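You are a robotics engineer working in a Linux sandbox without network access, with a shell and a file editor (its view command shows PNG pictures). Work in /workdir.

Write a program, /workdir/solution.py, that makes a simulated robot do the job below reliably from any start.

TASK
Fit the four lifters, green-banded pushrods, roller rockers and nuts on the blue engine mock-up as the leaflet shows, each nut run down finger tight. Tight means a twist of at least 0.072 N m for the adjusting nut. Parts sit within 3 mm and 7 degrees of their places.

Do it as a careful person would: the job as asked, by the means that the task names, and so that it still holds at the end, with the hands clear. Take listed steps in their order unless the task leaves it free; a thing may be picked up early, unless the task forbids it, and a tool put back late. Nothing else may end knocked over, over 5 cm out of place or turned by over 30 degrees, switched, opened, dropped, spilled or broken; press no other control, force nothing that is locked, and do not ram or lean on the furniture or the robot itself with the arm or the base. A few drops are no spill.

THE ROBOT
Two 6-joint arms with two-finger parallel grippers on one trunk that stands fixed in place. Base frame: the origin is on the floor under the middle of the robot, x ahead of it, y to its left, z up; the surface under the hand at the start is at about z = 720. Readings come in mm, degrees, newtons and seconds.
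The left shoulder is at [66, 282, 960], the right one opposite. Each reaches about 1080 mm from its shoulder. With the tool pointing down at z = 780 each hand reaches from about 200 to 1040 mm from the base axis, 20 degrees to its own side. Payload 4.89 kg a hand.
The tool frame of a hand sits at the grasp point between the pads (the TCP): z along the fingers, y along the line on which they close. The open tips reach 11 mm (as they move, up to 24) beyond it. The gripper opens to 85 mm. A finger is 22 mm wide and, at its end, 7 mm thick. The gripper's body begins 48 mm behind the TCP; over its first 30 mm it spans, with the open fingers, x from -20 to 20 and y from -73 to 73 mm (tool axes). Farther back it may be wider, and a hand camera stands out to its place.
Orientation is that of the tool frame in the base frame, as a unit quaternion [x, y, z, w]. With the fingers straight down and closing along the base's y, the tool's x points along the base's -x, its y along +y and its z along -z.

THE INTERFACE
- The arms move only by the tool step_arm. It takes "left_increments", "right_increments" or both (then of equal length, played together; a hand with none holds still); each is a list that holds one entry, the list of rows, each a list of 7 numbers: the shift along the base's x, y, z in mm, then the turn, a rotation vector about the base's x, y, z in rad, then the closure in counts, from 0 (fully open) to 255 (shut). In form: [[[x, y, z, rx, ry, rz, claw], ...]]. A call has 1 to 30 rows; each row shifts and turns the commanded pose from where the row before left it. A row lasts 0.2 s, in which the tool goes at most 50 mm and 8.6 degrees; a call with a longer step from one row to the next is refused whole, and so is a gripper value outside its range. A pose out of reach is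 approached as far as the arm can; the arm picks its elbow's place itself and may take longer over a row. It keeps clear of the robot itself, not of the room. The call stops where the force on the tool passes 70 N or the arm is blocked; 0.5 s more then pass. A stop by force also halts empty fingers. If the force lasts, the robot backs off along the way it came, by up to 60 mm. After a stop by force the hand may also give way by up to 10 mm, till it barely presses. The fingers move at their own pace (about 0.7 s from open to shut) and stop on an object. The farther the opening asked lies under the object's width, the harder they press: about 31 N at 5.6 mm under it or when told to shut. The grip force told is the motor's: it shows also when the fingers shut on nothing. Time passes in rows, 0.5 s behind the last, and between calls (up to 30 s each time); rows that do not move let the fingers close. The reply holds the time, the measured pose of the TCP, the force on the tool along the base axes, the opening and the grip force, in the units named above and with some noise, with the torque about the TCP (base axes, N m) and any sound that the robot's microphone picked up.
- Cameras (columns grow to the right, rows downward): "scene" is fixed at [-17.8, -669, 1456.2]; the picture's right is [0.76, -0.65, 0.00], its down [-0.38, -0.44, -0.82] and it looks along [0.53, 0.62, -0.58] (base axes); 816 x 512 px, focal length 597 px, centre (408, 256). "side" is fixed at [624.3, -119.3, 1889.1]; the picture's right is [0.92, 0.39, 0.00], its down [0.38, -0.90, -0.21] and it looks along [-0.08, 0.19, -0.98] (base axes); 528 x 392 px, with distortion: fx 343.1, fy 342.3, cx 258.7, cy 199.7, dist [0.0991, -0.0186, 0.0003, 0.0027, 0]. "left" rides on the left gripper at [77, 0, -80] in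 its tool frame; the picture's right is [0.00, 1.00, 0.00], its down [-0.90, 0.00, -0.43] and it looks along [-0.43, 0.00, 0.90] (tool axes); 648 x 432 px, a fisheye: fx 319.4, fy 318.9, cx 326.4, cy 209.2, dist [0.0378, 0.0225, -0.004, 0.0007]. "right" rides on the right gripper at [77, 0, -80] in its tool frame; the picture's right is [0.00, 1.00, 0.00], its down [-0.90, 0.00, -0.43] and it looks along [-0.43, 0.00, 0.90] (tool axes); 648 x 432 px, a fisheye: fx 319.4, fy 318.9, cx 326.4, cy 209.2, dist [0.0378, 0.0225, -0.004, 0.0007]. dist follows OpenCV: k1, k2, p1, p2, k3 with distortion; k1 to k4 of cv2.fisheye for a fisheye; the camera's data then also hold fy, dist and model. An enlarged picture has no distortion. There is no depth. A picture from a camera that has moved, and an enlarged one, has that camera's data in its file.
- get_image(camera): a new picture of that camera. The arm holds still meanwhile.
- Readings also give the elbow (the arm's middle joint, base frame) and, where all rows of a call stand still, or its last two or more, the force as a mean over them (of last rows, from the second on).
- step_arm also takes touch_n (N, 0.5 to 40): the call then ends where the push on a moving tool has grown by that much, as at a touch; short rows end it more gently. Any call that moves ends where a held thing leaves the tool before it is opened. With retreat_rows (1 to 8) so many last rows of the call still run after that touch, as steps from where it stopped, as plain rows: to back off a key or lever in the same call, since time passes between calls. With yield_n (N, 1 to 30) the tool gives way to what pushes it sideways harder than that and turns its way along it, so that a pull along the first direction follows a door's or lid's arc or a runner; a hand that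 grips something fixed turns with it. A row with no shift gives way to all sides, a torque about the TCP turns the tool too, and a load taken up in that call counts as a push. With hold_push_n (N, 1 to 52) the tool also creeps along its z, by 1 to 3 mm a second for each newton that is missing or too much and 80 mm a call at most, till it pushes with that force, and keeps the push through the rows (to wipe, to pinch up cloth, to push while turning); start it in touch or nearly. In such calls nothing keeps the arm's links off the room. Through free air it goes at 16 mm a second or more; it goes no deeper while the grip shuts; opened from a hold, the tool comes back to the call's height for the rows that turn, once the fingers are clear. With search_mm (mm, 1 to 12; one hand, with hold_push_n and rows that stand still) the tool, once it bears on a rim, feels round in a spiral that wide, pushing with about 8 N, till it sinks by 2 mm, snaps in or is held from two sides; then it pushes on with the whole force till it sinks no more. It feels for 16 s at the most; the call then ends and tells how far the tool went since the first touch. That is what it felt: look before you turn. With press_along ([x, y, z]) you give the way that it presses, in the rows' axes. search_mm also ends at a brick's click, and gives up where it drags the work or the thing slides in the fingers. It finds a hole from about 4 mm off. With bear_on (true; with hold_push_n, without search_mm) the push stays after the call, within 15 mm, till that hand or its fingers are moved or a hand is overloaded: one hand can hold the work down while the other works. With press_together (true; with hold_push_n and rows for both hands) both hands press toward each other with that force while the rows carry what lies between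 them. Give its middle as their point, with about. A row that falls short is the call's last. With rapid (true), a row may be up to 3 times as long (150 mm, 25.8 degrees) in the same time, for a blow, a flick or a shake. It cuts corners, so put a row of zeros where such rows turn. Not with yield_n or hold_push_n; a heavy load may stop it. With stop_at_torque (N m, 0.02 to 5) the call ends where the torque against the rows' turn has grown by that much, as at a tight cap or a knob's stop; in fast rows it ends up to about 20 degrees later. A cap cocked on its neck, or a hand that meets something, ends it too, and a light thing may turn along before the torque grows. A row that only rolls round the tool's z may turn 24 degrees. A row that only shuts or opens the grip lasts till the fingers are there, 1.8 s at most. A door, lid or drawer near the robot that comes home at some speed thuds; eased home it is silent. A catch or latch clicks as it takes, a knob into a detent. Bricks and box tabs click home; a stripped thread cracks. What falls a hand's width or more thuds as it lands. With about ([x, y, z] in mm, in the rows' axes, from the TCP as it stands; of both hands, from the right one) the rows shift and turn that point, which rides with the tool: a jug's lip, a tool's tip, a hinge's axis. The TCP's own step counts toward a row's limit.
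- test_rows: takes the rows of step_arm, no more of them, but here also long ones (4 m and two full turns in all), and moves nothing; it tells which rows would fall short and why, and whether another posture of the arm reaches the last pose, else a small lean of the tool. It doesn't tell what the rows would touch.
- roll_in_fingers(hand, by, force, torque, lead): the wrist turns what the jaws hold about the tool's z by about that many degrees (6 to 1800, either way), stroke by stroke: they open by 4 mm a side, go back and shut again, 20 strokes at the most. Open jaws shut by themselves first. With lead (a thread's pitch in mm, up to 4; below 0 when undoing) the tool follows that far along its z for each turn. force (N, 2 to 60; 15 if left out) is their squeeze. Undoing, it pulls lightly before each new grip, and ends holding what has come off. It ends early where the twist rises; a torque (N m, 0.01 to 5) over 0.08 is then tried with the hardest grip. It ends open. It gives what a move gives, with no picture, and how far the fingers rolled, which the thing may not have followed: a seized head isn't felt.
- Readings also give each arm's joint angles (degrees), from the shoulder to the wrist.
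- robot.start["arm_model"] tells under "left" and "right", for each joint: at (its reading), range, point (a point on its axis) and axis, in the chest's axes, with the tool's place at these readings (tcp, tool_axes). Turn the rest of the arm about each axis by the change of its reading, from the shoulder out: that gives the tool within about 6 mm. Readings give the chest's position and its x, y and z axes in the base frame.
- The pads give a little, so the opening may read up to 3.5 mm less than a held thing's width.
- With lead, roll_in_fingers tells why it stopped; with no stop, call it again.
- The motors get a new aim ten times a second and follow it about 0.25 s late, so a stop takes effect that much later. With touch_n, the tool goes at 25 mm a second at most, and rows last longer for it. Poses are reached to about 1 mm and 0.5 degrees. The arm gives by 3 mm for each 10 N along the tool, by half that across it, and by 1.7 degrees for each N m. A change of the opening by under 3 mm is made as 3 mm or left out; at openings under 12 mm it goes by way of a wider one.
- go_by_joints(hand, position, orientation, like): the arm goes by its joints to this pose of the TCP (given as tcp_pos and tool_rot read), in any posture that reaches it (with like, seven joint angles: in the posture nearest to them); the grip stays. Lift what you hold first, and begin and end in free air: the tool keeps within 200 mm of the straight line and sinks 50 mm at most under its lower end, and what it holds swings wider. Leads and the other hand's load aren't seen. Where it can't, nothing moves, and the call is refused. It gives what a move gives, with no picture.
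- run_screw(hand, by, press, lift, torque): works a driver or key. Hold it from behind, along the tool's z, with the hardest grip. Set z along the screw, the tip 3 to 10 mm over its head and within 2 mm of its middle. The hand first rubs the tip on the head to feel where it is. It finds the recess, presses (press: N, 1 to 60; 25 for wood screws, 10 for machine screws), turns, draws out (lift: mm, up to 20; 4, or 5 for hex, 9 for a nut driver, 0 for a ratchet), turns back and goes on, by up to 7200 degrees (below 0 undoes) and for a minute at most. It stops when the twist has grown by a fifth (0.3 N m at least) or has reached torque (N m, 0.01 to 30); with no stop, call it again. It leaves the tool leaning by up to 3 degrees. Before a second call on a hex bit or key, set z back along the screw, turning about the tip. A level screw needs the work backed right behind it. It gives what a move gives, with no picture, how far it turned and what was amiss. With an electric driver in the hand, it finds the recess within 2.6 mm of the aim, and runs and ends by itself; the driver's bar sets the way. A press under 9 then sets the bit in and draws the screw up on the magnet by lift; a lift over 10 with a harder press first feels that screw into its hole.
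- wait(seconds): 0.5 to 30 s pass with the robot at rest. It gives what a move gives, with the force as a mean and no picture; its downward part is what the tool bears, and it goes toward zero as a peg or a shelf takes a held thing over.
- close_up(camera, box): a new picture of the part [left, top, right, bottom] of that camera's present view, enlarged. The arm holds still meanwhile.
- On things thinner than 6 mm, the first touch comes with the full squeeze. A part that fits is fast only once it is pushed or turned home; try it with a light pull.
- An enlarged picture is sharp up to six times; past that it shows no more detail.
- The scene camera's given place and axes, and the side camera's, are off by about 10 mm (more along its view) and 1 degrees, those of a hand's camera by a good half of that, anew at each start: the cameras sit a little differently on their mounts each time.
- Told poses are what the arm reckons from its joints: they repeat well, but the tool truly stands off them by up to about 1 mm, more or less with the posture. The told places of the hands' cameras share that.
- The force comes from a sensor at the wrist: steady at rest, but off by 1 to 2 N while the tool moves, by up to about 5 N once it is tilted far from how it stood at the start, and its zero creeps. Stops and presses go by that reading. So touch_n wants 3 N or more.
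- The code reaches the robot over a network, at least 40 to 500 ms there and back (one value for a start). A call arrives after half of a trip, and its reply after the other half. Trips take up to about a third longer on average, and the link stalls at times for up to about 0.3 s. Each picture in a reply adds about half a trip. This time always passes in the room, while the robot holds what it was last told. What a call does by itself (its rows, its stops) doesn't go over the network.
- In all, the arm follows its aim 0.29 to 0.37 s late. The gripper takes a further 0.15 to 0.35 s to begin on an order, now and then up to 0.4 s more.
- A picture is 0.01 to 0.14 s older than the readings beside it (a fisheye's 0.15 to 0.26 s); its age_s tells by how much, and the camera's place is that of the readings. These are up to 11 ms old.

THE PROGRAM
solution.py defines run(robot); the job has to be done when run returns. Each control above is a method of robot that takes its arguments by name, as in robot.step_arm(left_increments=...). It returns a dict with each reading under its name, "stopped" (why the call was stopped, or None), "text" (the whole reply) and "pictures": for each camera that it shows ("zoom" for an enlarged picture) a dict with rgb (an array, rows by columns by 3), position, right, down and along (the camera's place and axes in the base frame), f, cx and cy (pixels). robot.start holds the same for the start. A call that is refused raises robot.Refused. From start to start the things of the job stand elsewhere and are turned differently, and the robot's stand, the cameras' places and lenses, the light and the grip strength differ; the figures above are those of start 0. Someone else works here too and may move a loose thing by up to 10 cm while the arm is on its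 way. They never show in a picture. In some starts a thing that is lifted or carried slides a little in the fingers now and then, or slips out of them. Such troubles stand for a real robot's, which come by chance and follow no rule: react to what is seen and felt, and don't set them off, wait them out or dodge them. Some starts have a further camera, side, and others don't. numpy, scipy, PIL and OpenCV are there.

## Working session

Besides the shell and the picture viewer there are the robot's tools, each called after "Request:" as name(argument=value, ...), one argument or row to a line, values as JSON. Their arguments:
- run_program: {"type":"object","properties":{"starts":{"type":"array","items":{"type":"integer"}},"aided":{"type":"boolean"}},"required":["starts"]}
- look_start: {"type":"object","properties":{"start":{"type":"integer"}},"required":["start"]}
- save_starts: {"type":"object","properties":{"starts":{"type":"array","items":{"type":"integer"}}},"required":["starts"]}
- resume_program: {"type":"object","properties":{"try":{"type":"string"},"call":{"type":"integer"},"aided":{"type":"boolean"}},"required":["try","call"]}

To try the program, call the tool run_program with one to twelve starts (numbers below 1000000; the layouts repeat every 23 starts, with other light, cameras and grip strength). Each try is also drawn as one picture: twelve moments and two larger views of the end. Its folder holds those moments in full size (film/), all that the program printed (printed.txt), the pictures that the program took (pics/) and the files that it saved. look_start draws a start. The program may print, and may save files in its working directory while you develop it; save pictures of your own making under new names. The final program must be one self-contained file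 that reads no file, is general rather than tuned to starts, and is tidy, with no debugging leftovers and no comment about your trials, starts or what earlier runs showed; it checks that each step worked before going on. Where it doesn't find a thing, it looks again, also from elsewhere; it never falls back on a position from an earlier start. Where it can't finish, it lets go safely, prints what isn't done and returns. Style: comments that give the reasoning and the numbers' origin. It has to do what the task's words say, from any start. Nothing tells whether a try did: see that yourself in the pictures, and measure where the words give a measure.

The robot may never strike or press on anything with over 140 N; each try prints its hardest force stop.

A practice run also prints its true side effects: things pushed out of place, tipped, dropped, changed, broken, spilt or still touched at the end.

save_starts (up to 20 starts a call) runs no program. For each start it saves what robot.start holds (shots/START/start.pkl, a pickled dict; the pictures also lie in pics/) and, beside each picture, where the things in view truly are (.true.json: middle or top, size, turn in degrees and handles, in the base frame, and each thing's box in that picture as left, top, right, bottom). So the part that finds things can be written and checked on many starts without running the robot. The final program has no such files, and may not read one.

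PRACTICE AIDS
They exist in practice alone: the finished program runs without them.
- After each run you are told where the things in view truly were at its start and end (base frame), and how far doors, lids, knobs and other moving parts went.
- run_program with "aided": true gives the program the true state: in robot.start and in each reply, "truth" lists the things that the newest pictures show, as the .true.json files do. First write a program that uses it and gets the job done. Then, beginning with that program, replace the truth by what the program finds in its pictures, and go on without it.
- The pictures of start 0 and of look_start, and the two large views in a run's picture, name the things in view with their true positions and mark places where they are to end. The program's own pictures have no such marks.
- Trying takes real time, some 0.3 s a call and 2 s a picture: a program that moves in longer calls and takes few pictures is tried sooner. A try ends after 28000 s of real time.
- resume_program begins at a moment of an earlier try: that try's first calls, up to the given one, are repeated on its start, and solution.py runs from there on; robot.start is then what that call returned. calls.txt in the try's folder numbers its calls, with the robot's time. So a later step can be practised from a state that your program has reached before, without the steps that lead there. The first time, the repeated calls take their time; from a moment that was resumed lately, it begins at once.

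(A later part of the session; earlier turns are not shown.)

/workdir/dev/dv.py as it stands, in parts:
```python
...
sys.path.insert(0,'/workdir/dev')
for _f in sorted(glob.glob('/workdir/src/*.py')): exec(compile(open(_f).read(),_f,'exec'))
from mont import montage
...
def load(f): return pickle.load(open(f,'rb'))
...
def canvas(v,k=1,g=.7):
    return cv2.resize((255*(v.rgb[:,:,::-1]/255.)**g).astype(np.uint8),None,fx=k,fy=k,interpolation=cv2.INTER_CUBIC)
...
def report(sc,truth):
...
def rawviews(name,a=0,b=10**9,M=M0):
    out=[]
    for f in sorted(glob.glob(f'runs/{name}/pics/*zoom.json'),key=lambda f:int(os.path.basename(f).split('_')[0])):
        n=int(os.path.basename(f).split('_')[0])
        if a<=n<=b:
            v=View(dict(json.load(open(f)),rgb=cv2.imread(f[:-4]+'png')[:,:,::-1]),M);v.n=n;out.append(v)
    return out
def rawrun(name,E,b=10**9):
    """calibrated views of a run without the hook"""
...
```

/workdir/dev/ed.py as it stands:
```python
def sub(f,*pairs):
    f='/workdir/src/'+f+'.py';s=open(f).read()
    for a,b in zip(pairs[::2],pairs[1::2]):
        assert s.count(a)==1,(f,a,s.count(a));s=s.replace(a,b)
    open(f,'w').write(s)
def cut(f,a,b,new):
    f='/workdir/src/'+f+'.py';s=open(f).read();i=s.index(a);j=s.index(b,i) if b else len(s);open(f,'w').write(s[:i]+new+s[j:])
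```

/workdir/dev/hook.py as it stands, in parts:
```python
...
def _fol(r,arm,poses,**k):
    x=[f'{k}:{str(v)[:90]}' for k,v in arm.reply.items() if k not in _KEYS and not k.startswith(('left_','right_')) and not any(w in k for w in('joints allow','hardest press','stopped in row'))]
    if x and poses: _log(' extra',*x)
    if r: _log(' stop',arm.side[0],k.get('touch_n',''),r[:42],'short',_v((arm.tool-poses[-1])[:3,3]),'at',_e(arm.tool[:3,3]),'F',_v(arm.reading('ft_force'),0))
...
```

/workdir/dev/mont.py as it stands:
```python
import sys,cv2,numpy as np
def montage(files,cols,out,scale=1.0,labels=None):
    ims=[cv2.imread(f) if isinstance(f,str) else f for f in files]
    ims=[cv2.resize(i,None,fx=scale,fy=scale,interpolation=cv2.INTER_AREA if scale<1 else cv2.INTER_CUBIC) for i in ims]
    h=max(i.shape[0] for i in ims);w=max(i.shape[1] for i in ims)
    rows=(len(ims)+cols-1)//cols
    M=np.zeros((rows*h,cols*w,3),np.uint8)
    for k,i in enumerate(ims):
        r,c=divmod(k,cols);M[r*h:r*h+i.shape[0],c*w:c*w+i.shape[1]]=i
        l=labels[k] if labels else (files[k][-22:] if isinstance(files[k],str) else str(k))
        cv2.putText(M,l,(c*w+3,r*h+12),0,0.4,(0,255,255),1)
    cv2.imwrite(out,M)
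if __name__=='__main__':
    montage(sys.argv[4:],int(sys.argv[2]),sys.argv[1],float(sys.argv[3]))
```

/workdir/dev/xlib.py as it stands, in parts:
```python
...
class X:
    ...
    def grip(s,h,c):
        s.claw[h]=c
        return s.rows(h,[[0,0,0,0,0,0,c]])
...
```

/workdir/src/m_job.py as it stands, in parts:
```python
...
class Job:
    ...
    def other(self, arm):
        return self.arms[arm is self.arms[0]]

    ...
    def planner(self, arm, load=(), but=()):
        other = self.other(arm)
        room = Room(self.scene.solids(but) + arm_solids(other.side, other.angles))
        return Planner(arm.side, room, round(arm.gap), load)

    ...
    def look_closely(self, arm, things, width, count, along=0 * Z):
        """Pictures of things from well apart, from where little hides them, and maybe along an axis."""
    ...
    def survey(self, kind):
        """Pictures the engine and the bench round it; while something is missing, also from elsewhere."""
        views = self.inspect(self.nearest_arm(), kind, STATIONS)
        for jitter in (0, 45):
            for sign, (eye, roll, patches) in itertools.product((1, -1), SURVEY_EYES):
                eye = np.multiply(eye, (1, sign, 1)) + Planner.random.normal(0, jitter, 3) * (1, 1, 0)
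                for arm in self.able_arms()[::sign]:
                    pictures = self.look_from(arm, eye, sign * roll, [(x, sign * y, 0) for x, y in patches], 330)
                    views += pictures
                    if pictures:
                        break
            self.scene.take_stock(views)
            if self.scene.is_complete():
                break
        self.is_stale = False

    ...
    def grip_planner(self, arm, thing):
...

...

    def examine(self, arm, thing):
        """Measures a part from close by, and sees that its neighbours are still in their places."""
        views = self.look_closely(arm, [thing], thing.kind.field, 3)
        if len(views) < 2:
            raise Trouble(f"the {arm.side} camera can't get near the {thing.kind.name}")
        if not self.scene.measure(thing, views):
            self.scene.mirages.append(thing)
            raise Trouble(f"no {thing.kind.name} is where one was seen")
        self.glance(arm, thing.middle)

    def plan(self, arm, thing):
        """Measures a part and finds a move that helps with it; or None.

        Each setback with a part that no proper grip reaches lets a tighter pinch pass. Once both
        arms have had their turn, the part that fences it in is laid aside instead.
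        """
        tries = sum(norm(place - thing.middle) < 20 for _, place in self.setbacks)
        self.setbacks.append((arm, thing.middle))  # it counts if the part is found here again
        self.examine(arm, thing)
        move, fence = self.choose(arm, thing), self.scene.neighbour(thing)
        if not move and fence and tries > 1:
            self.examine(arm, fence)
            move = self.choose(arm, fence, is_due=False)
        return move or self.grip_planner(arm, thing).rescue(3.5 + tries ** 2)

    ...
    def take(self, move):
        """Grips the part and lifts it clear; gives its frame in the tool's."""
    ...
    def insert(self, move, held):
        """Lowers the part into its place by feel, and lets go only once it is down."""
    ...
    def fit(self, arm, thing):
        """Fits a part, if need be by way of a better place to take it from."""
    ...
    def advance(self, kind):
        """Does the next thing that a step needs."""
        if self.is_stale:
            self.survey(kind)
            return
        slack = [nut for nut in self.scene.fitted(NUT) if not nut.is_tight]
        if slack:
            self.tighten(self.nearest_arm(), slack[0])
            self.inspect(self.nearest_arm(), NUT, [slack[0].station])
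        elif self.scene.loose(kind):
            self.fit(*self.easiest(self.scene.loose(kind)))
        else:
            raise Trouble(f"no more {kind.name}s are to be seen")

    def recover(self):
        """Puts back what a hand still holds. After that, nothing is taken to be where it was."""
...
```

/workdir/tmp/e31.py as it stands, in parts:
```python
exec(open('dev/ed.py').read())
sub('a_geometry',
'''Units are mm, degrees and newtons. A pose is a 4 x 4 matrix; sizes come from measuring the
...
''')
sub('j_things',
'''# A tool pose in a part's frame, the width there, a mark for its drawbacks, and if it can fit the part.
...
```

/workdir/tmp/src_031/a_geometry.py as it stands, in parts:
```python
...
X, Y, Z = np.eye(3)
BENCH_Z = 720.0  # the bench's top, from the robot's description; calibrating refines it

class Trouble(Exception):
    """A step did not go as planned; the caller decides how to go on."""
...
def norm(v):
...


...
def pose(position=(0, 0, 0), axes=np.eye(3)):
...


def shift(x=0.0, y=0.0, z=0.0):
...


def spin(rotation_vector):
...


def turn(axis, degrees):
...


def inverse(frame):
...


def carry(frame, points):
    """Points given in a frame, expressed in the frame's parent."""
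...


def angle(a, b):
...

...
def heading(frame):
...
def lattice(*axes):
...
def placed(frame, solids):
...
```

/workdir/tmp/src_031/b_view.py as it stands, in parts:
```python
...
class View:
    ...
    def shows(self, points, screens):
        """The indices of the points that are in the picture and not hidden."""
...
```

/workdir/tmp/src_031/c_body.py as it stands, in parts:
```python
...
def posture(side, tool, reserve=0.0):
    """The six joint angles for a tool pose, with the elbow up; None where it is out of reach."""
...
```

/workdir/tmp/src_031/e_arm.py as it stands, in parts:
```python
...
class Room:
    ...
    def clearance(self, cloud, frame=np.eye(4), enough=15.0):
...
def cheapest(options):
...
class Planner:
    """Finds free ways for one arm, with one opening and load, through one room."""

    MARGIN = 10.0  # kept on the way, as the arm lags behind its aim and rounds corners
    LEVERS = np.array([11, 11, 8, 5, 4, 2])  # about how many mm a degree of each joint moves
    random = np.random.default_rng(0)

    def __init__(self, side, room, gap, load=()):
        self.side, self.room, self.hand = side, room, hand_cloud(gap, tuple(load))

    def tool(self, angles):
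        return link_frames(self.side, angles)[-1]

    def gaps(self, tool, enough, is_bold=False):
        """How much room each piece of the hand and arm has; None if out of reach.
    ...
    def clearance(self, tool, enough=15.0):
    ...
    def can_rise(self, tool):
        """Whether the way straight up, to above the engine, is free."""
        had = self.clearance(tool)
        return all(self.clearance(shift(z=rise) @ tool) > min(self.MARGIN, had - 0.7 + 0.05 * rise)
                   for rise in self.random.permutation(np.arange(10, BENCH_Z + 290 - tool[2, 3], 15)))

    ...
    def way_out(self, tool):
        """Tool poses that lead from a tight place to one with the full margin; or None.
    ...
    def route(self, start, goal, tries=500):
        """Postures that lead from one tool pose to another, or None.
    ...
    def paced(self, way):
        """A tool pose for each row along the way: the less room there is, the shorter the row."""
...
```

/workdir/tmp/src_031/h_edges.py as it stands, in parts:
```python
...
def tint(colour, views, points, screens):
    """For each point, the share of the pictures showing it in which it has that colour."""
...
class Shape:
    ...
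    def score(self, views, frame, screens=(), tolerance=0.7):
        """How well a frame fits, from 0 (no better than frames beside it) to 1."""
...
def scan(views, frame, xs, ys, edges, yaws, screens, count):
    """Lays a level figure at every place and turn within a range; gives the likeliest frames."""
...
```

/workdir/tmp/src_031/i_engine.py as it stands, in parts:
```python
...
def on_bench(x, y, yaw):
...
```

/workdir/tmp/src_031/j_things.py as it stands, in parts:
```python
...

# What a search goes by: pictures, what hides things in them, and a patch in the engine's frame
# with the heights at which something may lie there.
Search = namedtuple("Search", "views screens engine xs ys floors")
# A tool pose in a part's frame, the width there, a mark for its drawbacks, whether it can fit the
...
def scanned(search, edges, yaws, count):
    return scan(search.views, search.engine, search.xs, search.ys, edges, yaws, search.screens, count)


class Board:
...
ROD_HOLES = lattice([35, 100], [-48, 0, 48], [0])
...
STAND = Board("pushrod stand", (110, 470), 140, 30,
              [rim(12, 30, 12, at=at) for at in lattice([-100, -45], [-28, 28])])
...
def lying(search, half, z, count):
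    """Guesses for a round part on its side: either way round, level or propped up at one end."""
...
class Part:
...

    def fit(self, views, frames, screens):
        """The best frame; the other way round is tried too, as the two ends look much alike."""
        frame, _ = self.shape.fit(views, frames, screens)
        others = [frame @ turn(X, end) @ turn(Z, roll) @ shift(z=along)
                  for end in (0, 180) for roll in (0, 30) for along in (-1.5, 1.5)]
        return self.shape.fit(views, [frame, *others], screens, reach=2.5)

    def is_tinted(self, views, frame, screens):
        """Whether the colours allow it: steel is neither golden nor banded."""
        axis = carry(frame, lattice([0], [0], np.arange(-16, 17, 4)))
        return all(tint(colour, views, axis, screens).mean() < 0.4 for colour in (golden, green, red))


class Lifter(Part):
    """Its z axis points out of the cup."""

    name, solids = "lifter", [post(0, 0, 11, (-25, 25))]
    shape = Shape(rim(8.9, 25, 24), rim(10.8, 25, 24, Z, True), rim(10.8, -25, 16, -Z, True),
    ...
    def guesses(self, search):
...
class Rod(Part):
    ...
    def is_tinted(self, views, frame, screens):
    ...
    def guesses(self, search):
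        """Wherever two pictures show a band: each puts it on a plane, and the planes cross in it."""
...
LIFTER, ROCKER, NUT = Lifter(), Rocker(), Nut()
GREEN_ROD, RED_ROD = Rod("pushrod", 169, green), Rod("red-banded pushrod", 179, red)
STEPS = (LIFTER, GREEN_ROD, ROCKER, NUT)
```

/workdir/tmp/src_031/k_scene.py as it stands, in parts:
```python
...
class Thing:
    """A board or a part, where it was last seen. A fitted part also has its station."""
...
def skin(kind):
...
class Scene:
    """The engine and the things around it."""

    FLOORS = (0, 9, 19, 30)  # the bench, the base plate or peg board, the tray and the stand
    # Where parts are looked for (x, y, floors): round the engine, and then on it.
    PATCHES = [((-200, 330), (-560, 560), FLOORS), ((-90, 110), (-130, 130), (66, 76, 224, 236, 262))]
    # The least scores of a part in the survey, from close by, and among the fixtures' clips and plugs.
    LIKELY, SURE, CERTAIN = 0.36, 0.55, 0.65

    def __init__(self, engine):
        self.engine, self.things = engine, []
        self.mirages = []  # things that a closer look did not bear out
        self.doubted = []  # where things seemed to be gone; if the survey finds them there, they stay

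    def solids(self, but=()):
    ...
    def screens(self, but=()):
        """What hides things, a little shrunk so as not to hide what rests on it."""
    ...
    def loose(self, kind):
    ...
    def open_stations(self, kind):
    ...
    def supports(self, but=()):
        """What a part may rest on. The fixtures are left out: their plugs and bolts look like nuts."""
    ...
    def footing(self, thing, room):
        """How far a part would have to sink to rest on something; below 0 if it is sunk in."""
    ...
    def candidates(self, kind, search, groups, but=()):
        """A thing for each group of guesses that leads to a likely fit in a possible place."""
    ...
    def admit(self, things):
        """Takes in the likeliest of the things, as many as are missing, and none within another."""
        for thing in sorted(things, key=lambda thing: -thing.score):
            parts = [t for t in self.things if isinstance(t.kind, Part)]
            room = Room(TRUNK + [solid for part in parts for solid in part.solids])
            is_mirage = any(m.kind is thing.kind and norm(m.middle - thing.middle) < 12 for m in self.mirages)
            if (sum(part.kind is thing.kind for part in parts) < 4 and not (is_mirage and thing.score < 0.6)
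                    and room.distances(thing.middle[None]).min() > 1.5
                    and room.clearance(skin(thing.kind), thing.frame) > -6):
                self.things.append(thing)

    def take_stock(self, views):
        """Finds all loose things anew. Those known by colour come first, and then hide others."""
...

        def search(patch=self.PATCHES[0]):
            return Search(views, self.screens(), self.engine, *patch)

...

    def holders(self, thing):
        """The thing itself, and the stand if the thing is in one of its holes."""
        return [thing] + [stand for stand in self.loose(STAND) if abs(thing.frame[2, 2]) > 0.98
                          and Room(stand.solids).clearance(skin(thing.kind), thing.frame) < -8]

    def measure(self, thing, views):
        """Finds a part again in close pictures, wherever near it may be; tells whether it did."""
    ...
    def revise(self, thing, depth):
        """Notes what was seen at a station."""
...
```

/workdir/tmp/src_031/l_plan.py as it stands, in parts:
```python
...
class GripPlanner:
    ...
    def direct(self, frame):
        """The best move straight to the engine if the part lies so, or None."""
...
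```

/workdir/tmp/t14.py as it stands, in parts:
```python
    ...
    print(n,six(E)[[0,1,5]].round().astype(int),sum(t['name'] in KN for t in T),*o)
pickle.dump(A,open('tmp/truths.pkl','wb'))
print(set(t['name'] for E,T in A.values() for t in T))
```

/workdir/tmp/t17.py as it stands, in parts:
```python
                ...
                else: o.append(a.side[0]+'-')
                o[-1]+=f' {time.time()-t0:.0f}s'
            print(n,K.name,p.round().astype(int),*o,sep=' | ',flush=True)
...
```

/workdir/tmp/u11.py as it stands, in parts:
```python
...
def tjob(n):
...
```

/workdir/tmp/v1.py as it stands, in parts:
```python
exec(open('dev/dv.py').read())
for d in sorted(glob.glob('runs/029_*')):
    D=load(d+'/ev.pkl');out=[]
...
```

View /workdir/tmp/m.png

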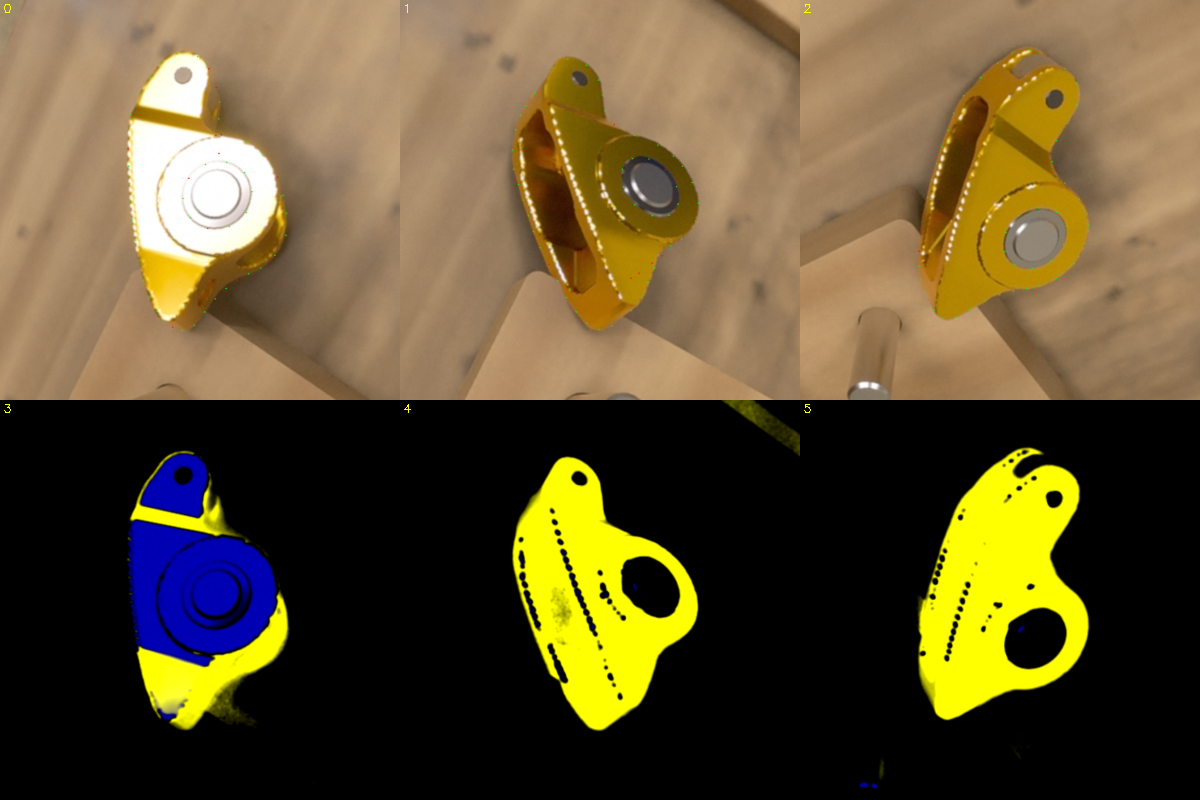

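```bash
cd /workdir && cat > tmp/v6.py <<'EOF'
exec(open('dev/dv.py').read())
P=np.array([495,-346,738.])
V,E=rawrun('032_start233',on_bench(568,70,0),100);V=V[12:]
W,_=load('tmp/w233.pkl')
sc=Scene(E);sc.take_stock(V);t=min(sc.loose(ROCKER),key=lambda t:norm(t.middle-P))
x,y,z=carry(inverse(E),t.middle)
S=Search(W,sc.screens([t]),E,(x-70,x+70),(y-70,y+70),sc.FLOORS);room=sc.supports([t])
for g in [[t.frame],*ROCKER.guesses(S),[pose(P)@x for x in ROCKER.ways]]:
    m=carry(g[0],ROCKER.middle)
    F,s=ROCKER.fit(W,g,S.screens);print(m-P,'%.2f %.2f'%(s,ROCKER.shape.score(W,F,S.screens,1.)),carry(F,ROCKER.middle)-P,F[2,:3],'clr %.1f'%room.clearance(skin(ROCKER),F),'foot',sc.footing(Thing(ROCKER,F),room),'tint %.2f'%tint(golden,W,carry(F,lattice([-25,-10,10,25],[-7,7],[12])),S.screens).mean())
print(sc.measure(t,W),t.score,t.middle-P)
EOF
OMP_NUM_THREADS=1 python -W ignore tmp/v6.py; awk '$1>=540 && $1<=575' runs/032_start233/calls.txt | tr '\n' ';' | sed 's/ s step_arm//g'
```

```text
[ 6.15 -5.52  0.7 ] 0.51 0.55 [ 6.9  -5.65  3.08] [0.12 0.93 0.36] clr -0.7 foot -0.75 tint 0.53
[  8.17 -15.52  -0.84] 0.29 0.32 [  1.28  -6.74 -10.1 ] [-0.21  0.29  0.93] clr -16.1 foot -inf tint 0.53
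[0. 0. 0.] 0.82 0.87 [0.05 1.27 0.16] [-0.32 -0.94  0.15] clr -1.4 foot -2.25 tint 0.67
False 0.5497282951753025 [ 6.15 -5.52  0.7 ]
540 1346.6 s close_up;541 1346.8 s close_up;542 1351.5;543 1351.7 s close_up;544 1351.9 s close_up;545 1352.1 s close_up;546 1352.2 s close_up;547 1355.5;548 1355.7 s close_up;549 1355.8 s close_up;550 1390.3;551 1392.6;552 1397.9;553 1398.0 s close_up;554 1398.2 s close_up;555 1401.1;556 1401.3 s close_up;557 1401.5 s close_up;558 1404.7;559 1404.8 s close_up;560 1405.3 s close_up;561 1405.4 s close_up;562 1405.6 s close_up;563 1409.3;564 1409.5 s close_up;565 1409.6 s close_up;566 1409.8 s close_up;567 1410.0 s close_up;568 1413.5;569 1413.6 s close_up;570 1413.8 s close_up;571 1420.8;572 1421.9;573 1428.8;574 1430.2;575 1430.3 s close_up;
```

```bash
cd /workdir && cat > tmp/v7.py <<'EOF'
exec(open('dev/dv.py').read())
name=sys.argv[1];E=on_bench(*map(float,sys.argv[2].split(',')))
T=[float(l.split()[1]) for l in open(f'runs/{name}/calls.txt') if 'close_up' in l]
V=rawviews(name,0,int(sys.argv[4]))
ims=[];lab=[]
for k,v in enumerate(V):
    if v.n>=int(sys.argv[3]):
        ims.append(cv2.resize(canvas(v),(160,160),interpolation=cv2.INTER_AREA));lab.append(f'{v.n} {T[k]:.0f}s')
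montage(ims,10,'tmp/m.png',labels=lab);print(len(ims))
EOF
python -W ignore tmp/v7.py 032_start237 668,-130,0 98 330
```

```text
108
```

View /workdir/tmp/m.png

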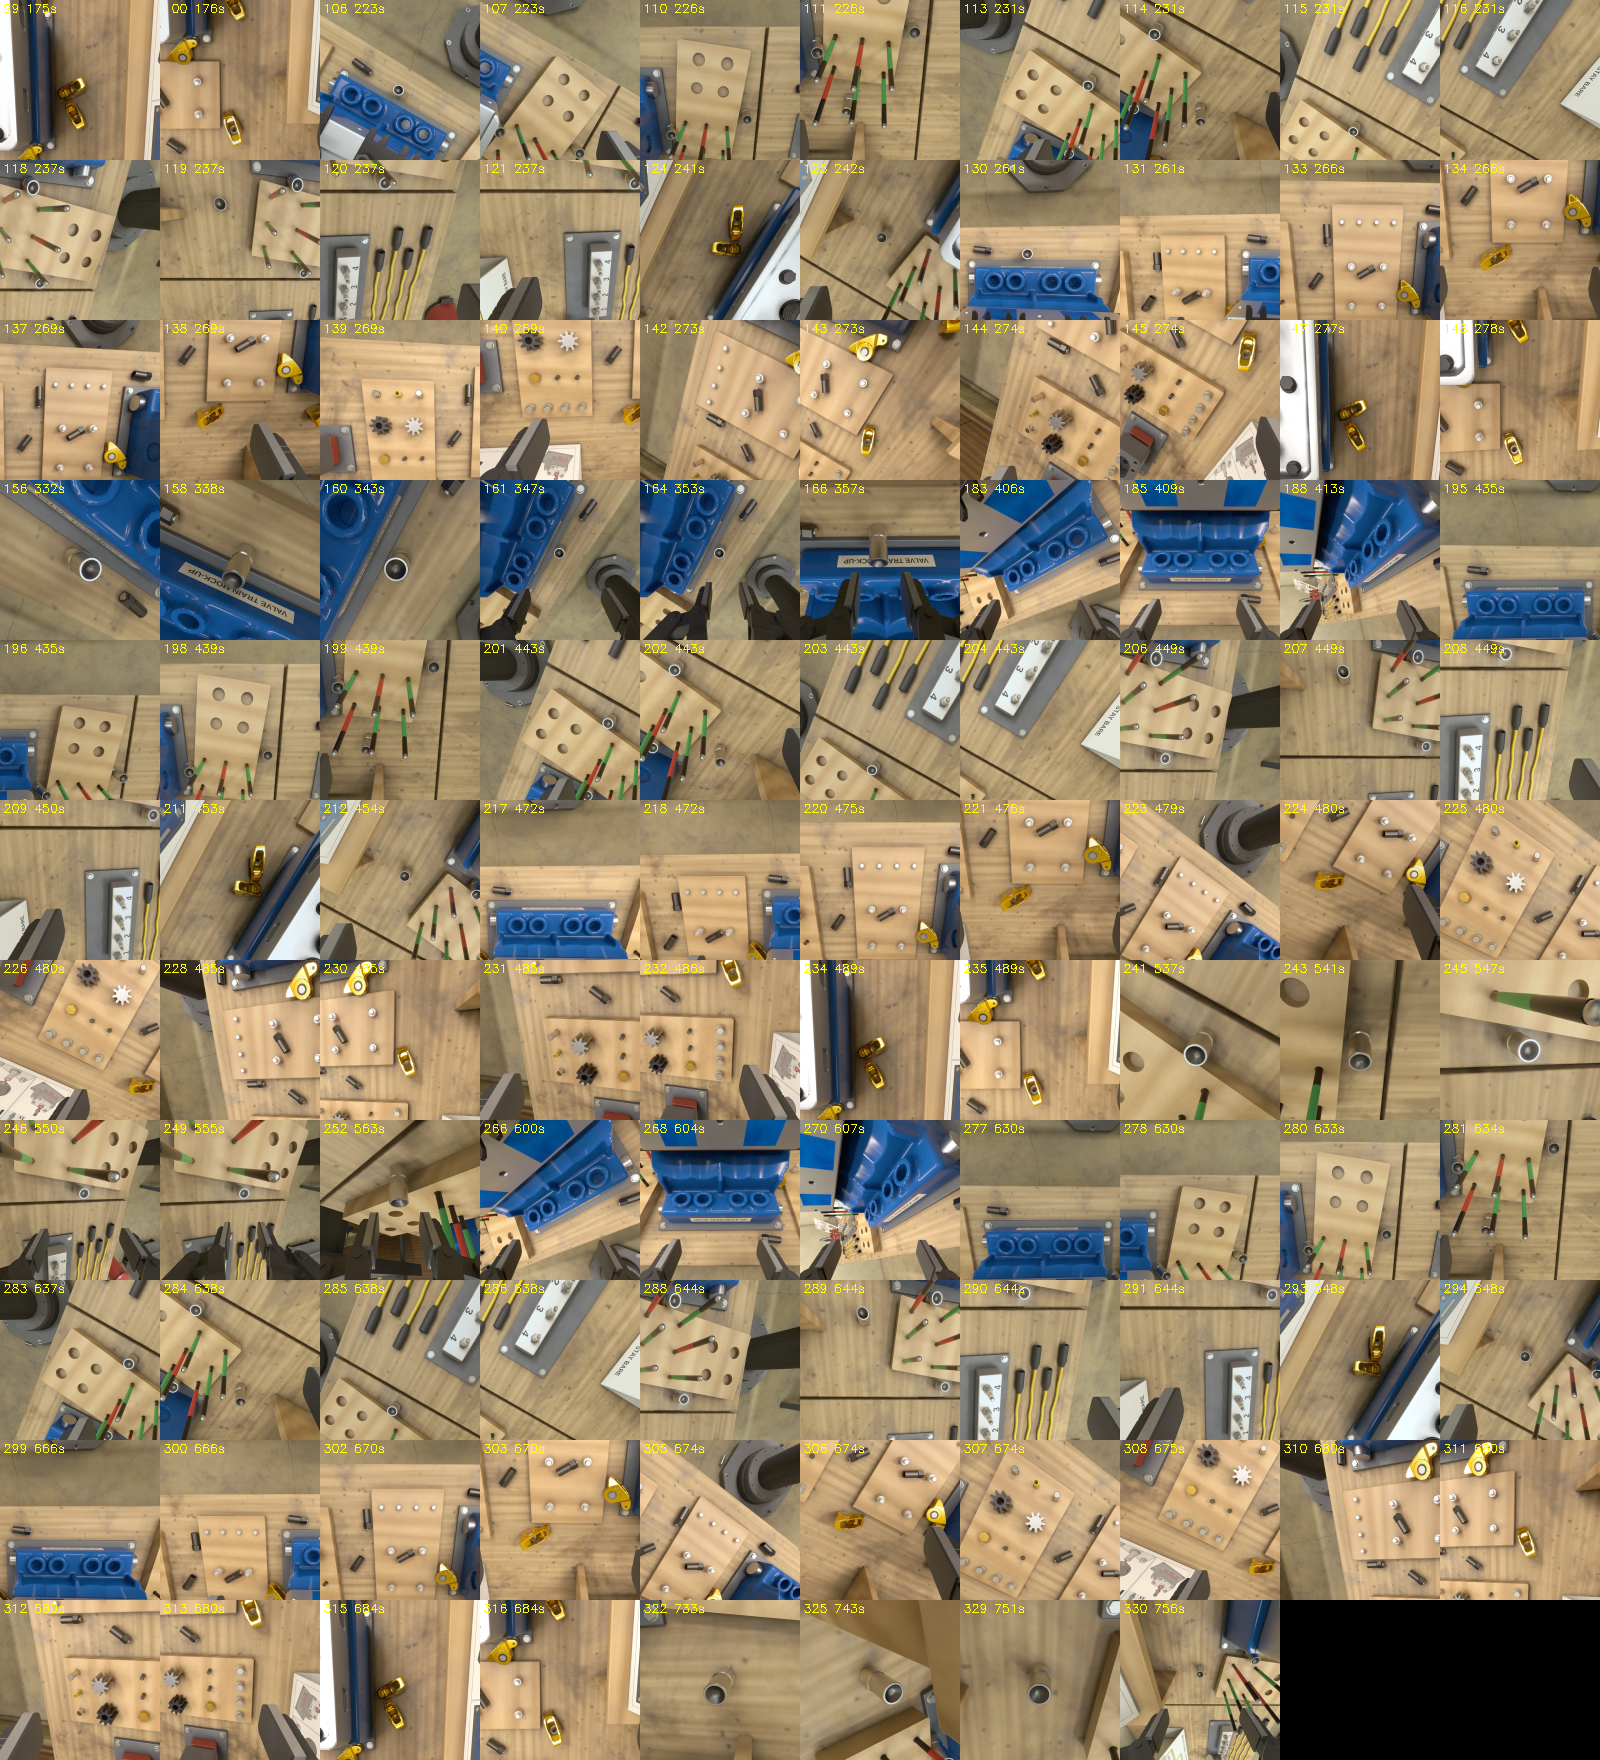

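```bash
cd /workdir && cat > tmp/b1.py <<'EOF'
exec(open('dev/dv.py').read())
A=load('tmp/truths.pkl')
names=[os.path.basename(d) for d in sorted(glob.glob('runs/03[12]_*')+glob.glob('runs/029_*'))]
def survey(name):
    n=int(name.split('start')[1])%23;E0,T=A[n];E0=on_bench(*E0[:2,3],heading(E0))
    V,E=rawrun(name,E0,125)
    tm=[float(l.split()[1]) for l in open(f'runs/{name}/calls.txt') if 'close_up' in l]
    end=next(k for k in range(36,60) if tm[k]-tm[k-1]>20)
    return V[12:end],E,T
if __name__=='__main__':
  for name in names[int(sys.argv[1])::2]:
    V,E,T=survey(name);sc=Scene(E);t0=time.time();sc.take_stock(V)
    r=report(sc,T);import re
    print(name[9:],len(V),f'{time.time()-t0:.0f}s',r[r.index('roc:'):r.index('nut:')],*re.findall(r'MISS\S+|FALSE\S+|\S+!\d+',r.replace(r[r.index('roc:'):r.index('nut:')],'')),flush=True)
EOF
export OMP_NUM_THREADS=1; (python -W ignore tmp/b1.py 0 > tmp/b1a.txt 2>&1 & python -W ignore tmp/b1.py 1 > tmp/b1b.txt 2>&1; wait); cat tmp/b1a.txt tmp/b1b.txt
```

```text
Still running in the background as job /tmp/bash_jobs.1000/f1dba1779252 (pid 3232).
```

```bash
cd /workdir && grep -h -B3 "TROUBLE.*left the tool" runs/02[0-9]_*/log.txt | grep -E "choose| stop " | sed -E 's/stopped in row//; s/the held thi.*short//; s/cost [0-9.]+//; s/[0-9]+cpu//' | cut -c1-130
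```

```text
3688 p372 choose right nut st None  w 44 gaps 64 57 grip 11,19,0,-31,-118,123 lean 9>9 PINCH 
3737 p374  stop r   5 (right hand): the held th short 130.8,200.1,32.7 at 11,-170,103 F 1,-3,1
965 p119  stop l   5 (left hand):  29.3,25.7,160.6 at -148,-311,228 F 1,0,0
3483 p394  stop r   13 (right hand): the held t short 121.6,-263.4,-61.5 at 103,-234,278 F -1,-0,-1
2995 p295 choose left rocker st None  w 45 gaps 72 58 grip 8,1,-7,30,-10,-139 lean 0>0 PINCH 
3018 p297  stop l 15  1 (left hand):  -0.4,-0.5,-0.4 at -89,371,36 F -0,-0,1
3295 p344 choose right rocker st None  w 53 gaps 72 66 grip 8,-0,-7,11,-24,-46 lean 0>0 PINCH 
3320 p346  stop r 12  3 (right hand): the held th short -0.3,-0.5,0.2 at -120,-368,49 F -0,-2,0
4346 p467 choose right rocker st None  w 53 gaps 72 66 grip 8,-1,-7,10,-24,-45 lean 0>0 PINCH 
4373 p469  stop r 12  3 (right hand): the held th short -0.8,-0.4,0.1 at -122,-370,49 F -1,-2,0
4926 p540 choose right rocker st None  w 47 gaps 72 60 grip 8,-1,-7,9,-24,-41 lean 0>0 PINCH 
4957 p542  stop r 12  3 (right hand): the held th short -0.2,0.1,-5.7 at -118,-368,47 F -0,-2,-1
7390 p803  stop r   16 (right hand): the held t short -0.3,-0.0,18.4 at -120,-370,93 F -1,-2,-1
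560 p138 choose right lifter st 76.0  w 22 gaps 35 35 grip -10,0,34,0,150,0 lean 30>30 
591 p140  stop r 15  7 (right hand): the held th short -0.8,-0.3,-19.7 at -77,353,85 F 1,2,-2
```

```bash
cd /workdir && cat tmp/b1a.txt tmp/b1b.txt | cut -c1-200
```

```text
55 31 46s roc: 54/12!107 74/2 66/1 75/2  MISS[-74,-147,17]t117 FALSE-nut54[-39,72,236]
57 31 41s roc: 82/1 67/2 67/5 81/3  MISS[-60,160,26]t0 MISS[-122,-235,18]t123 FALSE-lif48[99,131,10] FALSE-nut45[-93,-149,20]
60 31 45s roc: 61/2 72/1 77/3 77/1 
62 31 44s roc: 83/2 76/2 70/1 76/2 
116 31 44s roc: 80/2 80/1 76/4 67/1 
119 31 46s roc: 74/1 72/2 58/2 89/1 
127 31 42s roc: 69/2 43/1 72/1 59/1  MISS[-105,4,26]t0 MISS[-30,-171,17]t118 FALSE-nut44[136,-66,33] FALSE-lif39[97,-133,9]
136 31 47s roc: 71/5 68/2 77/1 72/2 
230 31 43s roc: 77/1 77/2 75/1 85/2 
235 31 44s roc: 66/1 MISS[-50,-225,32]t45 65/1 82/1 
238 31 45s roc: 79/2 76/2 66/3 62/2 
247 31 43s roc: 73/1 65/0 80/1 67/1 
56 31 47s roc: 38/15!80 MISS[64,-230,36]t6 72/2 80/2 
59 30 46s roc: 62/2 41/6!18 84/2 72/1 
61 31 43s roc: MISS[-159,-280,14]t90 77/1 78/1 83/2 
64 31 44s roc: 79/1 66/2 77/1 74/2 
117 31 43s roc: 65/0 78/1 74/3 72/1 
121 31 50s roc: 57/2 71/1 69/2 63/1 
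134 31 44s roc: 78/1 70/1 82/1 77/2 
137 31 44s roc: 66/2 80/1 70/1 76/1 
233 31 43s roc: 76/1 55/8 74/1 73/1 
237 31 45s roc: 80/2 73/3!26 84/2 54/3 
239 31 43s roc: 74/4 68/1 57/3 65/1 
250 31 48s roc: 71/2 63/1 82/1 77/1  77/2!12
```

```bash
cd /workdir && cat > tmp/e32.py <<'EOF'
exec(open('dev/ed.py').read())
cut('j_things','''    def fit(self, views, frames, screens):
        """Fits twice''','''    def is_tinted(self, views, frame, screens):
        return tint(golden''','''    def fit(self, views, frames, screens):
        """Fits once, and then tries every way to lie round the middle so found.

        A mirrored pose can match half of the outline. So while the fit is middling, the ways are
        tried again, scattered by about 5 mm and 15 degrees, as for one that is propped on something.
        """
        frame, score = self.shape.fit(views, frames, screens, reach=9)
        for scatter in (0, 1, 1, 1, 1):
            others = [pose(carry(frame, self.middle) + RANDOM.normal(0, 5 * scatter, 3),
                           spin(RANDOM.normal(0, 0.25 * scatter, 3))) @ way for way in self.ways]
            fitted = self.shape.fit(views, [shift(z=z) @ frame for z in (-8, -4, 0, 4, 8)] + others, screens, reach=5)
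            frame, score = max((frame, score), fitted, key=lambda pair: pair[1])
            if not 0.15 < score < 0.6:
                break
        return frame, score

''')
sub('a_geometry',"BENCH_Z = 720.0","RANDOM = np.random.default_rng(0)\nBENCH_Z = 720.0")
import glob
for f in glob.glob('src/*.py'):
    s=open(f).read();s=s.replace('    random = np.random.default_rng(0)\n','').replace('Planner.random.','RANDOM.').replace('self.random.','RANDOM.');open(f,'w').write(s)
EOF
python tmp/e32.py; cat > tmp/b2.py <<'EOF'
__name__='x';exec(open('tmp/b1.py').read())
sel=[n for n in names if n.split('start')[1] in sys.argv[2:]] or names
for name in sel[int(sys.argv[1])::2]:
    V,E,T=survey(name);sc=Scene(E);f=f'tmp/b2_{name}.pkl'
    if not os.path.exists(f):
        P=Scene.PATCHES;Scene.PATCHES=P[:1];g={k:k.guesses for k in(ROCKER,LIFTER,NUT)}
        for k in g:k.guesses=lambda s:[]
        sc.take_stock(V);pickle.dump([(t.kind.name,t.frame,t.score) for t in sc.things],open(f,'wb'))
        for k in g: del k.guesses
        Scene.PATCHES=P
    sc.things=[Thing(KINDS[k],F,s) for k,F,s in load(f)]
    t0=time.time();S=Search(V,sc.screens(),E,*sc.PATCHES[0]);G=list(ROCKER.guesses(S));fits=[];of=ROCKER.fit
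    ROCKER.fit=lambda W,*a:(fits.append((W,of(W,*a)[0])),(fits[-1][1],0))[1]
    C=sc.candidates(ROCKER,S,G);del ROCKER.fit;o=f'{name[9:]} {len(G)}g {time.time()-t0:.0f}s';R=[t for t in T if 'rocker' in t['name']]
    for t in R:
        c=max([h for h in C if norm(h.middle-t['centre'])<25],key=lambda h:h.score,default=None)
        if c: dt=abs(angle(c.frame[:3,2],Z)-t['tilt']);o+=f" {c.score*100:.0f}/{norm(c.middle-t['centre']):.0f}"+f'!{dt:.0f}'*int(dt>10)
        else:
            o+=f" MISS(g{min(norm(carry(g[0],ROCKER.middle)-t['centre']) for g in G):.0f}"
            for W,F in fits:
                d=norm(carry(F,ROCKER.middle)-t['centre'])
                if d<30:o+=f" [v{len(W)} d{d:.0f} s{ROCKER.shape.score(W,F,S.screens,1.):.2f} t{ROCKER.is_tinted(W,F,S.screens)} c{sc.supports().clearance(skin(ROCKER),F):.0f}]"
            o+=')'
    o+=''.join(f' F{h.score*100:.0f}' for h in C if min(norm(h.middle-t['centre']) for t in R)>=25);print(o,flush=True)
EOF
cat > tmp/two.sh <<'EOF'
export OMP_NUM_THREADS=1; s=$1; shift; python -W ignore $s 0 "$@" > tmp/twoa.txt 2>&1 & python -W ignore $s 1 "$@" > tmp/twob.txt 2>&1; wait; cat tmp/twoa.txt tmp/twob.txt | cut -c1-220
EOF
bash tmp/two.sh tmp/b2.py 55 235 56 59 61 233 237 127
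```

```text
55 10g 10s 54/15!107 74/2 67/1 75/2
59 8g 10s 62/2 68/1 84/2 72/1
127 7g 9s 69/2 44/1 72/1 59/1
235 8g 11s 73/0 72/1 66/1 82/1
56 7g 7s 72/2 78/2 72/2 80/2
61 8g 6s 73/0 77/1 78/1 83/2
233 6g 6s 76/1 71/1 75/1 73/1
237 5g 4s 80/2 73/3!26 84/2 59/1
```

```bash
cd /workdir && bash tmp/two.sh tmp/b2.py | tr '\n' '|'; cat > tmp/v8.py <<'EOF'
__name__='x';exec(open('tmp/b1.py').read())
V,E,T=survey('029_start55');sc=Scene(E);sc.things=[Thing(KINDS[k],F,s) for k,F,s in load('tmp/b2_029_start55.pkl')]
t=[t for t in T if 'rocker' in t['name']][0];P=np.array(t['centre']);S=sc.screens()
marks=carry(pose(P)@ROCKER.ways[0],ROCKER.shape.points[::6]);W=[v for v in V if len(v.shows(marks,S))>len(marks)/3]
F,s=ROCKER.fit(W,[pose(P)@w for w in ROCKER.ways],S);print('\n',len(W),carry(inverse(E),P),t['tilt'],s,ROCKER.shape.score(W,F,S,1.),carry(F,ROCKER.middle)-P,angle(F[:3,2],Z))
EOF
python -W ignore tmp/v8.py
```

```text
55 10g 10s 54/15!107 74/2 67/1 75/2|57 7g 6s 82/1 67/2 68/5 81/3|60 6g 6s 61/2 72/1 77/3 77/1|62 7g 6s 83/2 76/2 70/1 76/2|116 7g 7s 80/2 81/1 76/4 67/1|119 8g 11s 74/1 72/2 59/2 89/1|127 7g 9s 69/2 43/1 72/1 59/1|136 7g 9s 71/5 68/2 77/1 72/2|230 9g 7s 77/1 77/2 75/1 85/2|235 8g 10s 73/0 72/1 65/1 82/1|238 9g 11s 79/2 76/2 66/3 62/2|247 10g 9s 73/1 65/0 80/1 67/1|56 7g 7s 72/2 78/2 72/2 80/2|59 8g 11s 63/2 68/1 84/2 72/1|61 8g 6s 73/0 77/1 78/1 83/2|64 8g 9s 79/1 66/2 77/1 74/2|117 6g 7s 65/0 78/1 74/3 72/1|121 10g 15s 57/2 71/1 69/2 63/1|134 8g 8s 78/1 70/1 82/1 77/2|137 7g 9s 66/2 80/1 70/1 76/1|233 6g 5s 76/1 71/1 75/1 73/1|237 5g 4s 80/2 73/3!26 84/2 58/2|239 11g 14s 74/4 68/1 69/2 65/1|250 9g 13s 71/2 63/1 82/1 78/1|
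 2 [206.23   2.49  17.51] 155 0.43389978923784966 0.5300552335062853 [-0.82  2.94  9.47] 46.70274230440015
```

```bash
cd /workdir && cat > tmp/b3.py <<'EOF'
__name__='x';exec(open('tmp/b1.py').read())
sel=[n for n in names if n.split('start')[1] in sys.argv[2:]] or names
for name in sel[int(sys.argv[1])::2]:
    V,E,T=survey(name);sc=Scene(E);sc.things=[Thing(KINDS[k],F,s) for k,F,s in load(f'tmp/b2_{name}.pkl')]
    t0=time.time();S=Search(V,sc.screens(),E,*sc.PATCHES[0]);o=name[9:]
    for K in (LIFTER,NUT):
        G=list(K.guesses(S));fits=[];of=K.fit
        K.fit=lambda W,*a:(fits.append((W,of(W,*a)[0])),(fits[-1][1],0))[1]
        C=sc.candidates(K,S,G);del K.fit;o+=f' {K.name[:3]} {len(G)}g';R=[t for t in T if K.name in t['name']]
        for t in R:
            c=max([h for h in C if norm(h.middle-t['centre'])<20],key=lambda h:h.score,default=None)
            if c: dt=abs(angle(c.frame[:3,2],Z)-t['tilt']);o+=f" {c.score*100:.0f}/{norm(c.middle-t['centre']):.0f}"+f'!{dt:.0f}'*int(dt>10)
            else:
                o+=f" MISS(g{min(norm(carry(g[0],K.middle)-t['centre']) for g in G):.0f}"
                for W,F in fits:
                    d=norm(carry(F,K.middle)-t['centre'])
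                    if d<20:o+=f" [v{len(W)} d{d:.0f} s{K.shape.score(W,F,S.screens,1.):.2f} t{K.is_tinted(W,F,S.screens)} c{sc.supports().clearance(skin(K),F):.0f}]"
                g=[pose(t['centre'])@turn(Z,y)@turn(Y,t['tilt']) for y in range(0,360,15)]
                marks=carry(g[0],K.shape.points[::6]);W=[v for v in V if len(v.shows(marks,S.screens))>len(marks)/3];F,_=K.fit(W,g,S.screens)
                o+=f" true:v{len(W)} s{K.shape.score(W,F,S.screens,1.):.2f} t{K.is_tinted(W,F,S.screens)})"
        o+=' F'+','.join(f'{h.score*100:.0f}' for h in sorted(C,key=lambda h:-h.score) if min(norm(h.middle-t['centre']) for t in T)>=25)[:8]
    print(o,f'{time.time()-t0:.0f}s',flush=True)
EOF
bash tmp/two.sh tmp/b3.py 55 57 127
```

```text
55 lif 48g 77/1 63/1 78/1 74/1 F nut 40g 69/3 77/1 82/2 MISS(g92 true:v9 s0.61 tTrue) F 33s
127 lif 48g 76/1 77/0 80/0 37/1 F40,39 nut 40g MISS(g152 true:v9 s0.59 tTrue) 76/1 82/1 79/1 F 33s
57 lif 48g 76/1 45/1 51/8 70/4 F48 nut 40g 52/4 59/3 MISS(g39 true:v8 s0.63 tTrue) MISS(g89 true:v6 s0.68 tTrue) F 34s
```

```bash
cd /workdir && cat > tmp/b4.py <<'EOF'
__name__='x';exec(open('tmp/b1.py').read())
sel=[n for n in names if n.split('start')[1] in sys.argv[2:]] or names
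for name in sel[int(sys.argv[1])::2]:
    V,E,T=survey(name);sc=Scene(E);sc.things=[Thing(KINDS[k],F,s) for k,F,s in load(f'tmp/b2_{name}.pkl')]
    S=Search(V,sc.screens(),E,*sc.PATCHES[0]);o=name[9:]
    G=[np.array([g[0][:3,3] for g in lying(S,(20.5,8.3),f+8,100)]) for f in S.floors]
    for t in T:
        if 'nut' in t['name']:
            r=[next(iter(np.flatnonzero(norm(g-t['centre'])<10)),99) for g in G]
            if min(r)>3:o+=f" t{t['tilt']:.0f} {min(r)}"
    print(o,end=' | ',flush=True)
EOF
bash tmp/two.sh tmp/b4.py; cat tmp/twob.txt
```

```text
55 t117 15 | 57 t97 9 t123 19 | 60 | 62 | 116 t105 6 | 119 | 127 t118 14 | 136 | 230 | 235 | 238 t90 5 | 247 | 56 | 59 | 61 | 64 | 117 | 121 | 134 | 137 | 233 t90 5 | 237 | 239 | 250 | 
56 | 59 | 61 | 64 | 117 | 121 | 134 | 137 | 233 t90 5 | 237 | 239 | 250 | 
```

```bash
cd /workdir && cat > tmp/e33.py <<'EOF'
exec(open('dev/ed.py').read())
sub('j_things','''# What a search goes by: pictures, what hides things in them, and a patch in the engine's frame
# with the heights at which something may lie there.
Search = namedtuple("Search", "views screens engine xs ys floors")''',
'''# What a search goes by: pictures, what hides things in them, a patch in the engine's frame with the
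# heights at which something may lie there, and how many times the usual number of places to try.
Search = namedtuple("Search", "views screens engine xs ys floors breadth", defaults=[1])''',
'''    return scan(search.views, search.engine, search.xs, search.ys, edges, yaws, search.screens, count)
''','''    return scan(search.views, search.engine, search.xs, search.ys, edges, yaws, search.screens,
                count * search.breadth)
''')
sub('k_scene','''    # Where parts are looked for (x, y, floors): round the engine, and then on it.
    PATCHES = [((-200, 330), (-560, 560), FLOORS), ((-90, 110), (-130, 130), (66, 76, 224, 236, 262))]
''','''    # Where parts are looked for (x, y, floors): round the engine, and on it.
    AROUND, UPON = ((-200, 330), (-560, 560), FLOORS), ((-90, 110), (-130, 130), (66, 76, 224, 236, 262))
''',
'''        """Takes in the likeliest of the things, as many as are missing, and none within another."""
''','''        """Takes in the likeliest of the things, as many as are missing, and none within another.

        The more often a closer look has found nothing at a place, the higher a score it takes there.
        """
''',
'''            is_mirage = any(m.kind is thing.kind and norm(m.middle - thing.middle) < 12 for m in self.mirages)
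            if (sum(part.kind is thing.kind for part in parts) < 4 and not (is_mirage and thing.score < 0.6)
''','''            letdowns = sum(m.kind is thing.kind and norm(m.middle - thing.middle) < 12 for m in self.mirages)
            if (sum(part.kind is thing.kind for part in parts) < 4
                    and (not letdowns or thing.score > 0.5 + 0.1 * letdowns)
''')
cut('k_scene','''        def search(patch=self.PATCHES[0]):''','''    def holders(''','''        def search(patch):
            return Search(views, self.screens(), self.engine, *patch)

        holes = [stand.frame @ shift(*hole) for stand in self.loose(STAND) for hole in ROD_HOLES]
        self.admit([rod for kind in (GREEN_ROD, RED_ROD) for rod in
                    self.candidates(kind, search(self.AROUND), map(kind.in_stand, holes), self.loose(STAND))])
        # A quick round takes what is plain to see. A part that is propped up or half hidden ranks
        # lower among the guesses, so a second round tries four times as many.
        rounds = [(self.SURE, [self.AROUND]), (self.LIKELY, [(*self.AROUND, 4), self.UPON])]
        for (least, patches), kinds in itertools.product(rounds, ([GREEN_ROD], [ROCKER], [LIFTER, NUT])):
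            missing = [kind for kind in kinds if len(self.loose(kind)) < len(self.open_stations(kind))]
            self.admit([thing for kind, where in itertools.product(missing, map(search, patches))
                        for thing in self.candidates(kind, where, kind.guesses(where)) if thing.score > least])

''')
sub('m_job','''        else:
            raise Trouble(f"no more {kind.name}s are to be seen")
''','''        else:
            self.scene.mirages.clear()  # one of them may have been real after all
            raise Trouble(f"no more {kind.name}s are to be seen")
''',
'''    def examine(self, arm, thing):
''','''    def examine(self, arm, thing, looks=3):
''','''        views = self.look_closely(arm, [thing], thing.kind.field, 3)
        if len(views) < 2:''','''        views = self.look_closely(arm, [thing], thing.kind.field, looks)
        if len(views) < 2:''',
'''        self.examine(arm, thing)
''','''        self.examine(arm, thing, 5 if tries else 3)
''')
EOF
python tmp/e33.py; sed -i 's/for name in names\[int(sys.argv\[1\])::2\]:/for name in ([n for n in names if n.split("start")[1] in sys.argv[2:]] or names)[int(sys.argv[1])::2]:/' tmp/b1.py; bash tmp/two.sh tmp/b1.py 55 57 127 233
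```

```text
55 31 86s roc: MISS[206,2,18]t155 74/2 67/1 75/2  MISS[-74,-147,17]t117 FALSE-roc54[206,4,32] FALSE-nut72[-72,138,5]
127 31 120s roc: 69/2 43/1 72/1 59/1  MISS[-105,4,26]t0 FALSE-lif43[96,133,10]
57 31 112s roc: 82/1 67/2 68/5 81/3  MISS[-60,160,26]t0 MISS[-139,-3,9]t90 FALSE-nut53[-55,-56,234] FALSE-lif48[99,131,10]
233 31 44s roc: 76/1 71/1 75/1 73/1 
```

```bash
cd /workdir && cat > tmp/c1.py <<'EOF'
__name__='x';exec(open('tmp/u11.py').read())
def carryway(j,m):
    a=m.arm;o=j.other(a);held=inverse(m.grip.tool);load=placed(held,m.thing.kind.solids)
    for arm,T,g in((a,m.take.frames[-1]@m.grip.tool,m.grip.width),(o,o.rest,85)):
        arm.aim=T;arm.reply=dict(arm.reply,**{arm.side+'_finger_gap':g,arm.side+'_joint angles':np.insert(posture(arm.side,T),2,0)})
    p=j.planner(a,load,[m.thing]);goal=m.put.frames[-1]@m.grip.tool;t0=time.time()
    out,back=p.way_out(a.aim) or [a.aim],p.way_out(goal);way=p.route(out[-1],back[-1])
    if not way: return None
    P=out+p.paced(way)+back[::-1]
    return np.array([carry(inverse(j.scene.engine)@T@held,m.thing.kind.middle) for T in P]),len(out),len(back),len(way),time.time()-t0
for n in list(map(int,sys.argv[2:]))[int(sys.argv[1])::2]:
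    j=tjob(n);sc=j.scene;o=f'{n}'
    for K in STEPS:
        for t in sorted(sc.loose(K),key=lambda t:carry(inverse(sc.engine),t.middle)[0]):
            m=cheapest(j.grip_planner(a,t).direct(t.frame) for a in j.arms)
            if m and K is not GREEN_ROD:
                r=carryway(j,m)
                if r is None:o+=f' {K.name[0]}NONE'
                else:
                    Q,a,b,c,dt=r;k=Q[:,0].argmin()
                    if Q[k,0]<-70 and Q[k,0]<Q[0,0]-10 or dt>10:o+=f' {K.name[0]}{Q[0,0]:.0f}>{Q[k,0]:.0f}z{Q[k,2]:.0f}({a},{c},{b})'+f'{dt:.0f}s'*int(dt>10)
                    else:o+=' .'
            t.station=m.station if m else sc.open_stations(K)[0];sc.revise(t,K.run)
    print(o,flush=True)
EOF
sed -i 's/cut -c1-220/cut -c1-330/' tmp/two.sh; bash tmp/two.sh tmp/c1.py 7 0 1 2 3 5 8 20
```

```text
7 . l6>-70z124(1,5,8) l178>-72z126(12,5,8) . . .
1 . l162>-91z343(1,4,16) l187>-81z129(1,4,12) . . . . .
3 . . . . . . .
8 . . l195>-89z344(1,4,16) . . .
0 . . . . . . .
2 . . . . . . . .
5 . . . l158>-137z266(1,4,16) . . .
20 . . . . .
```

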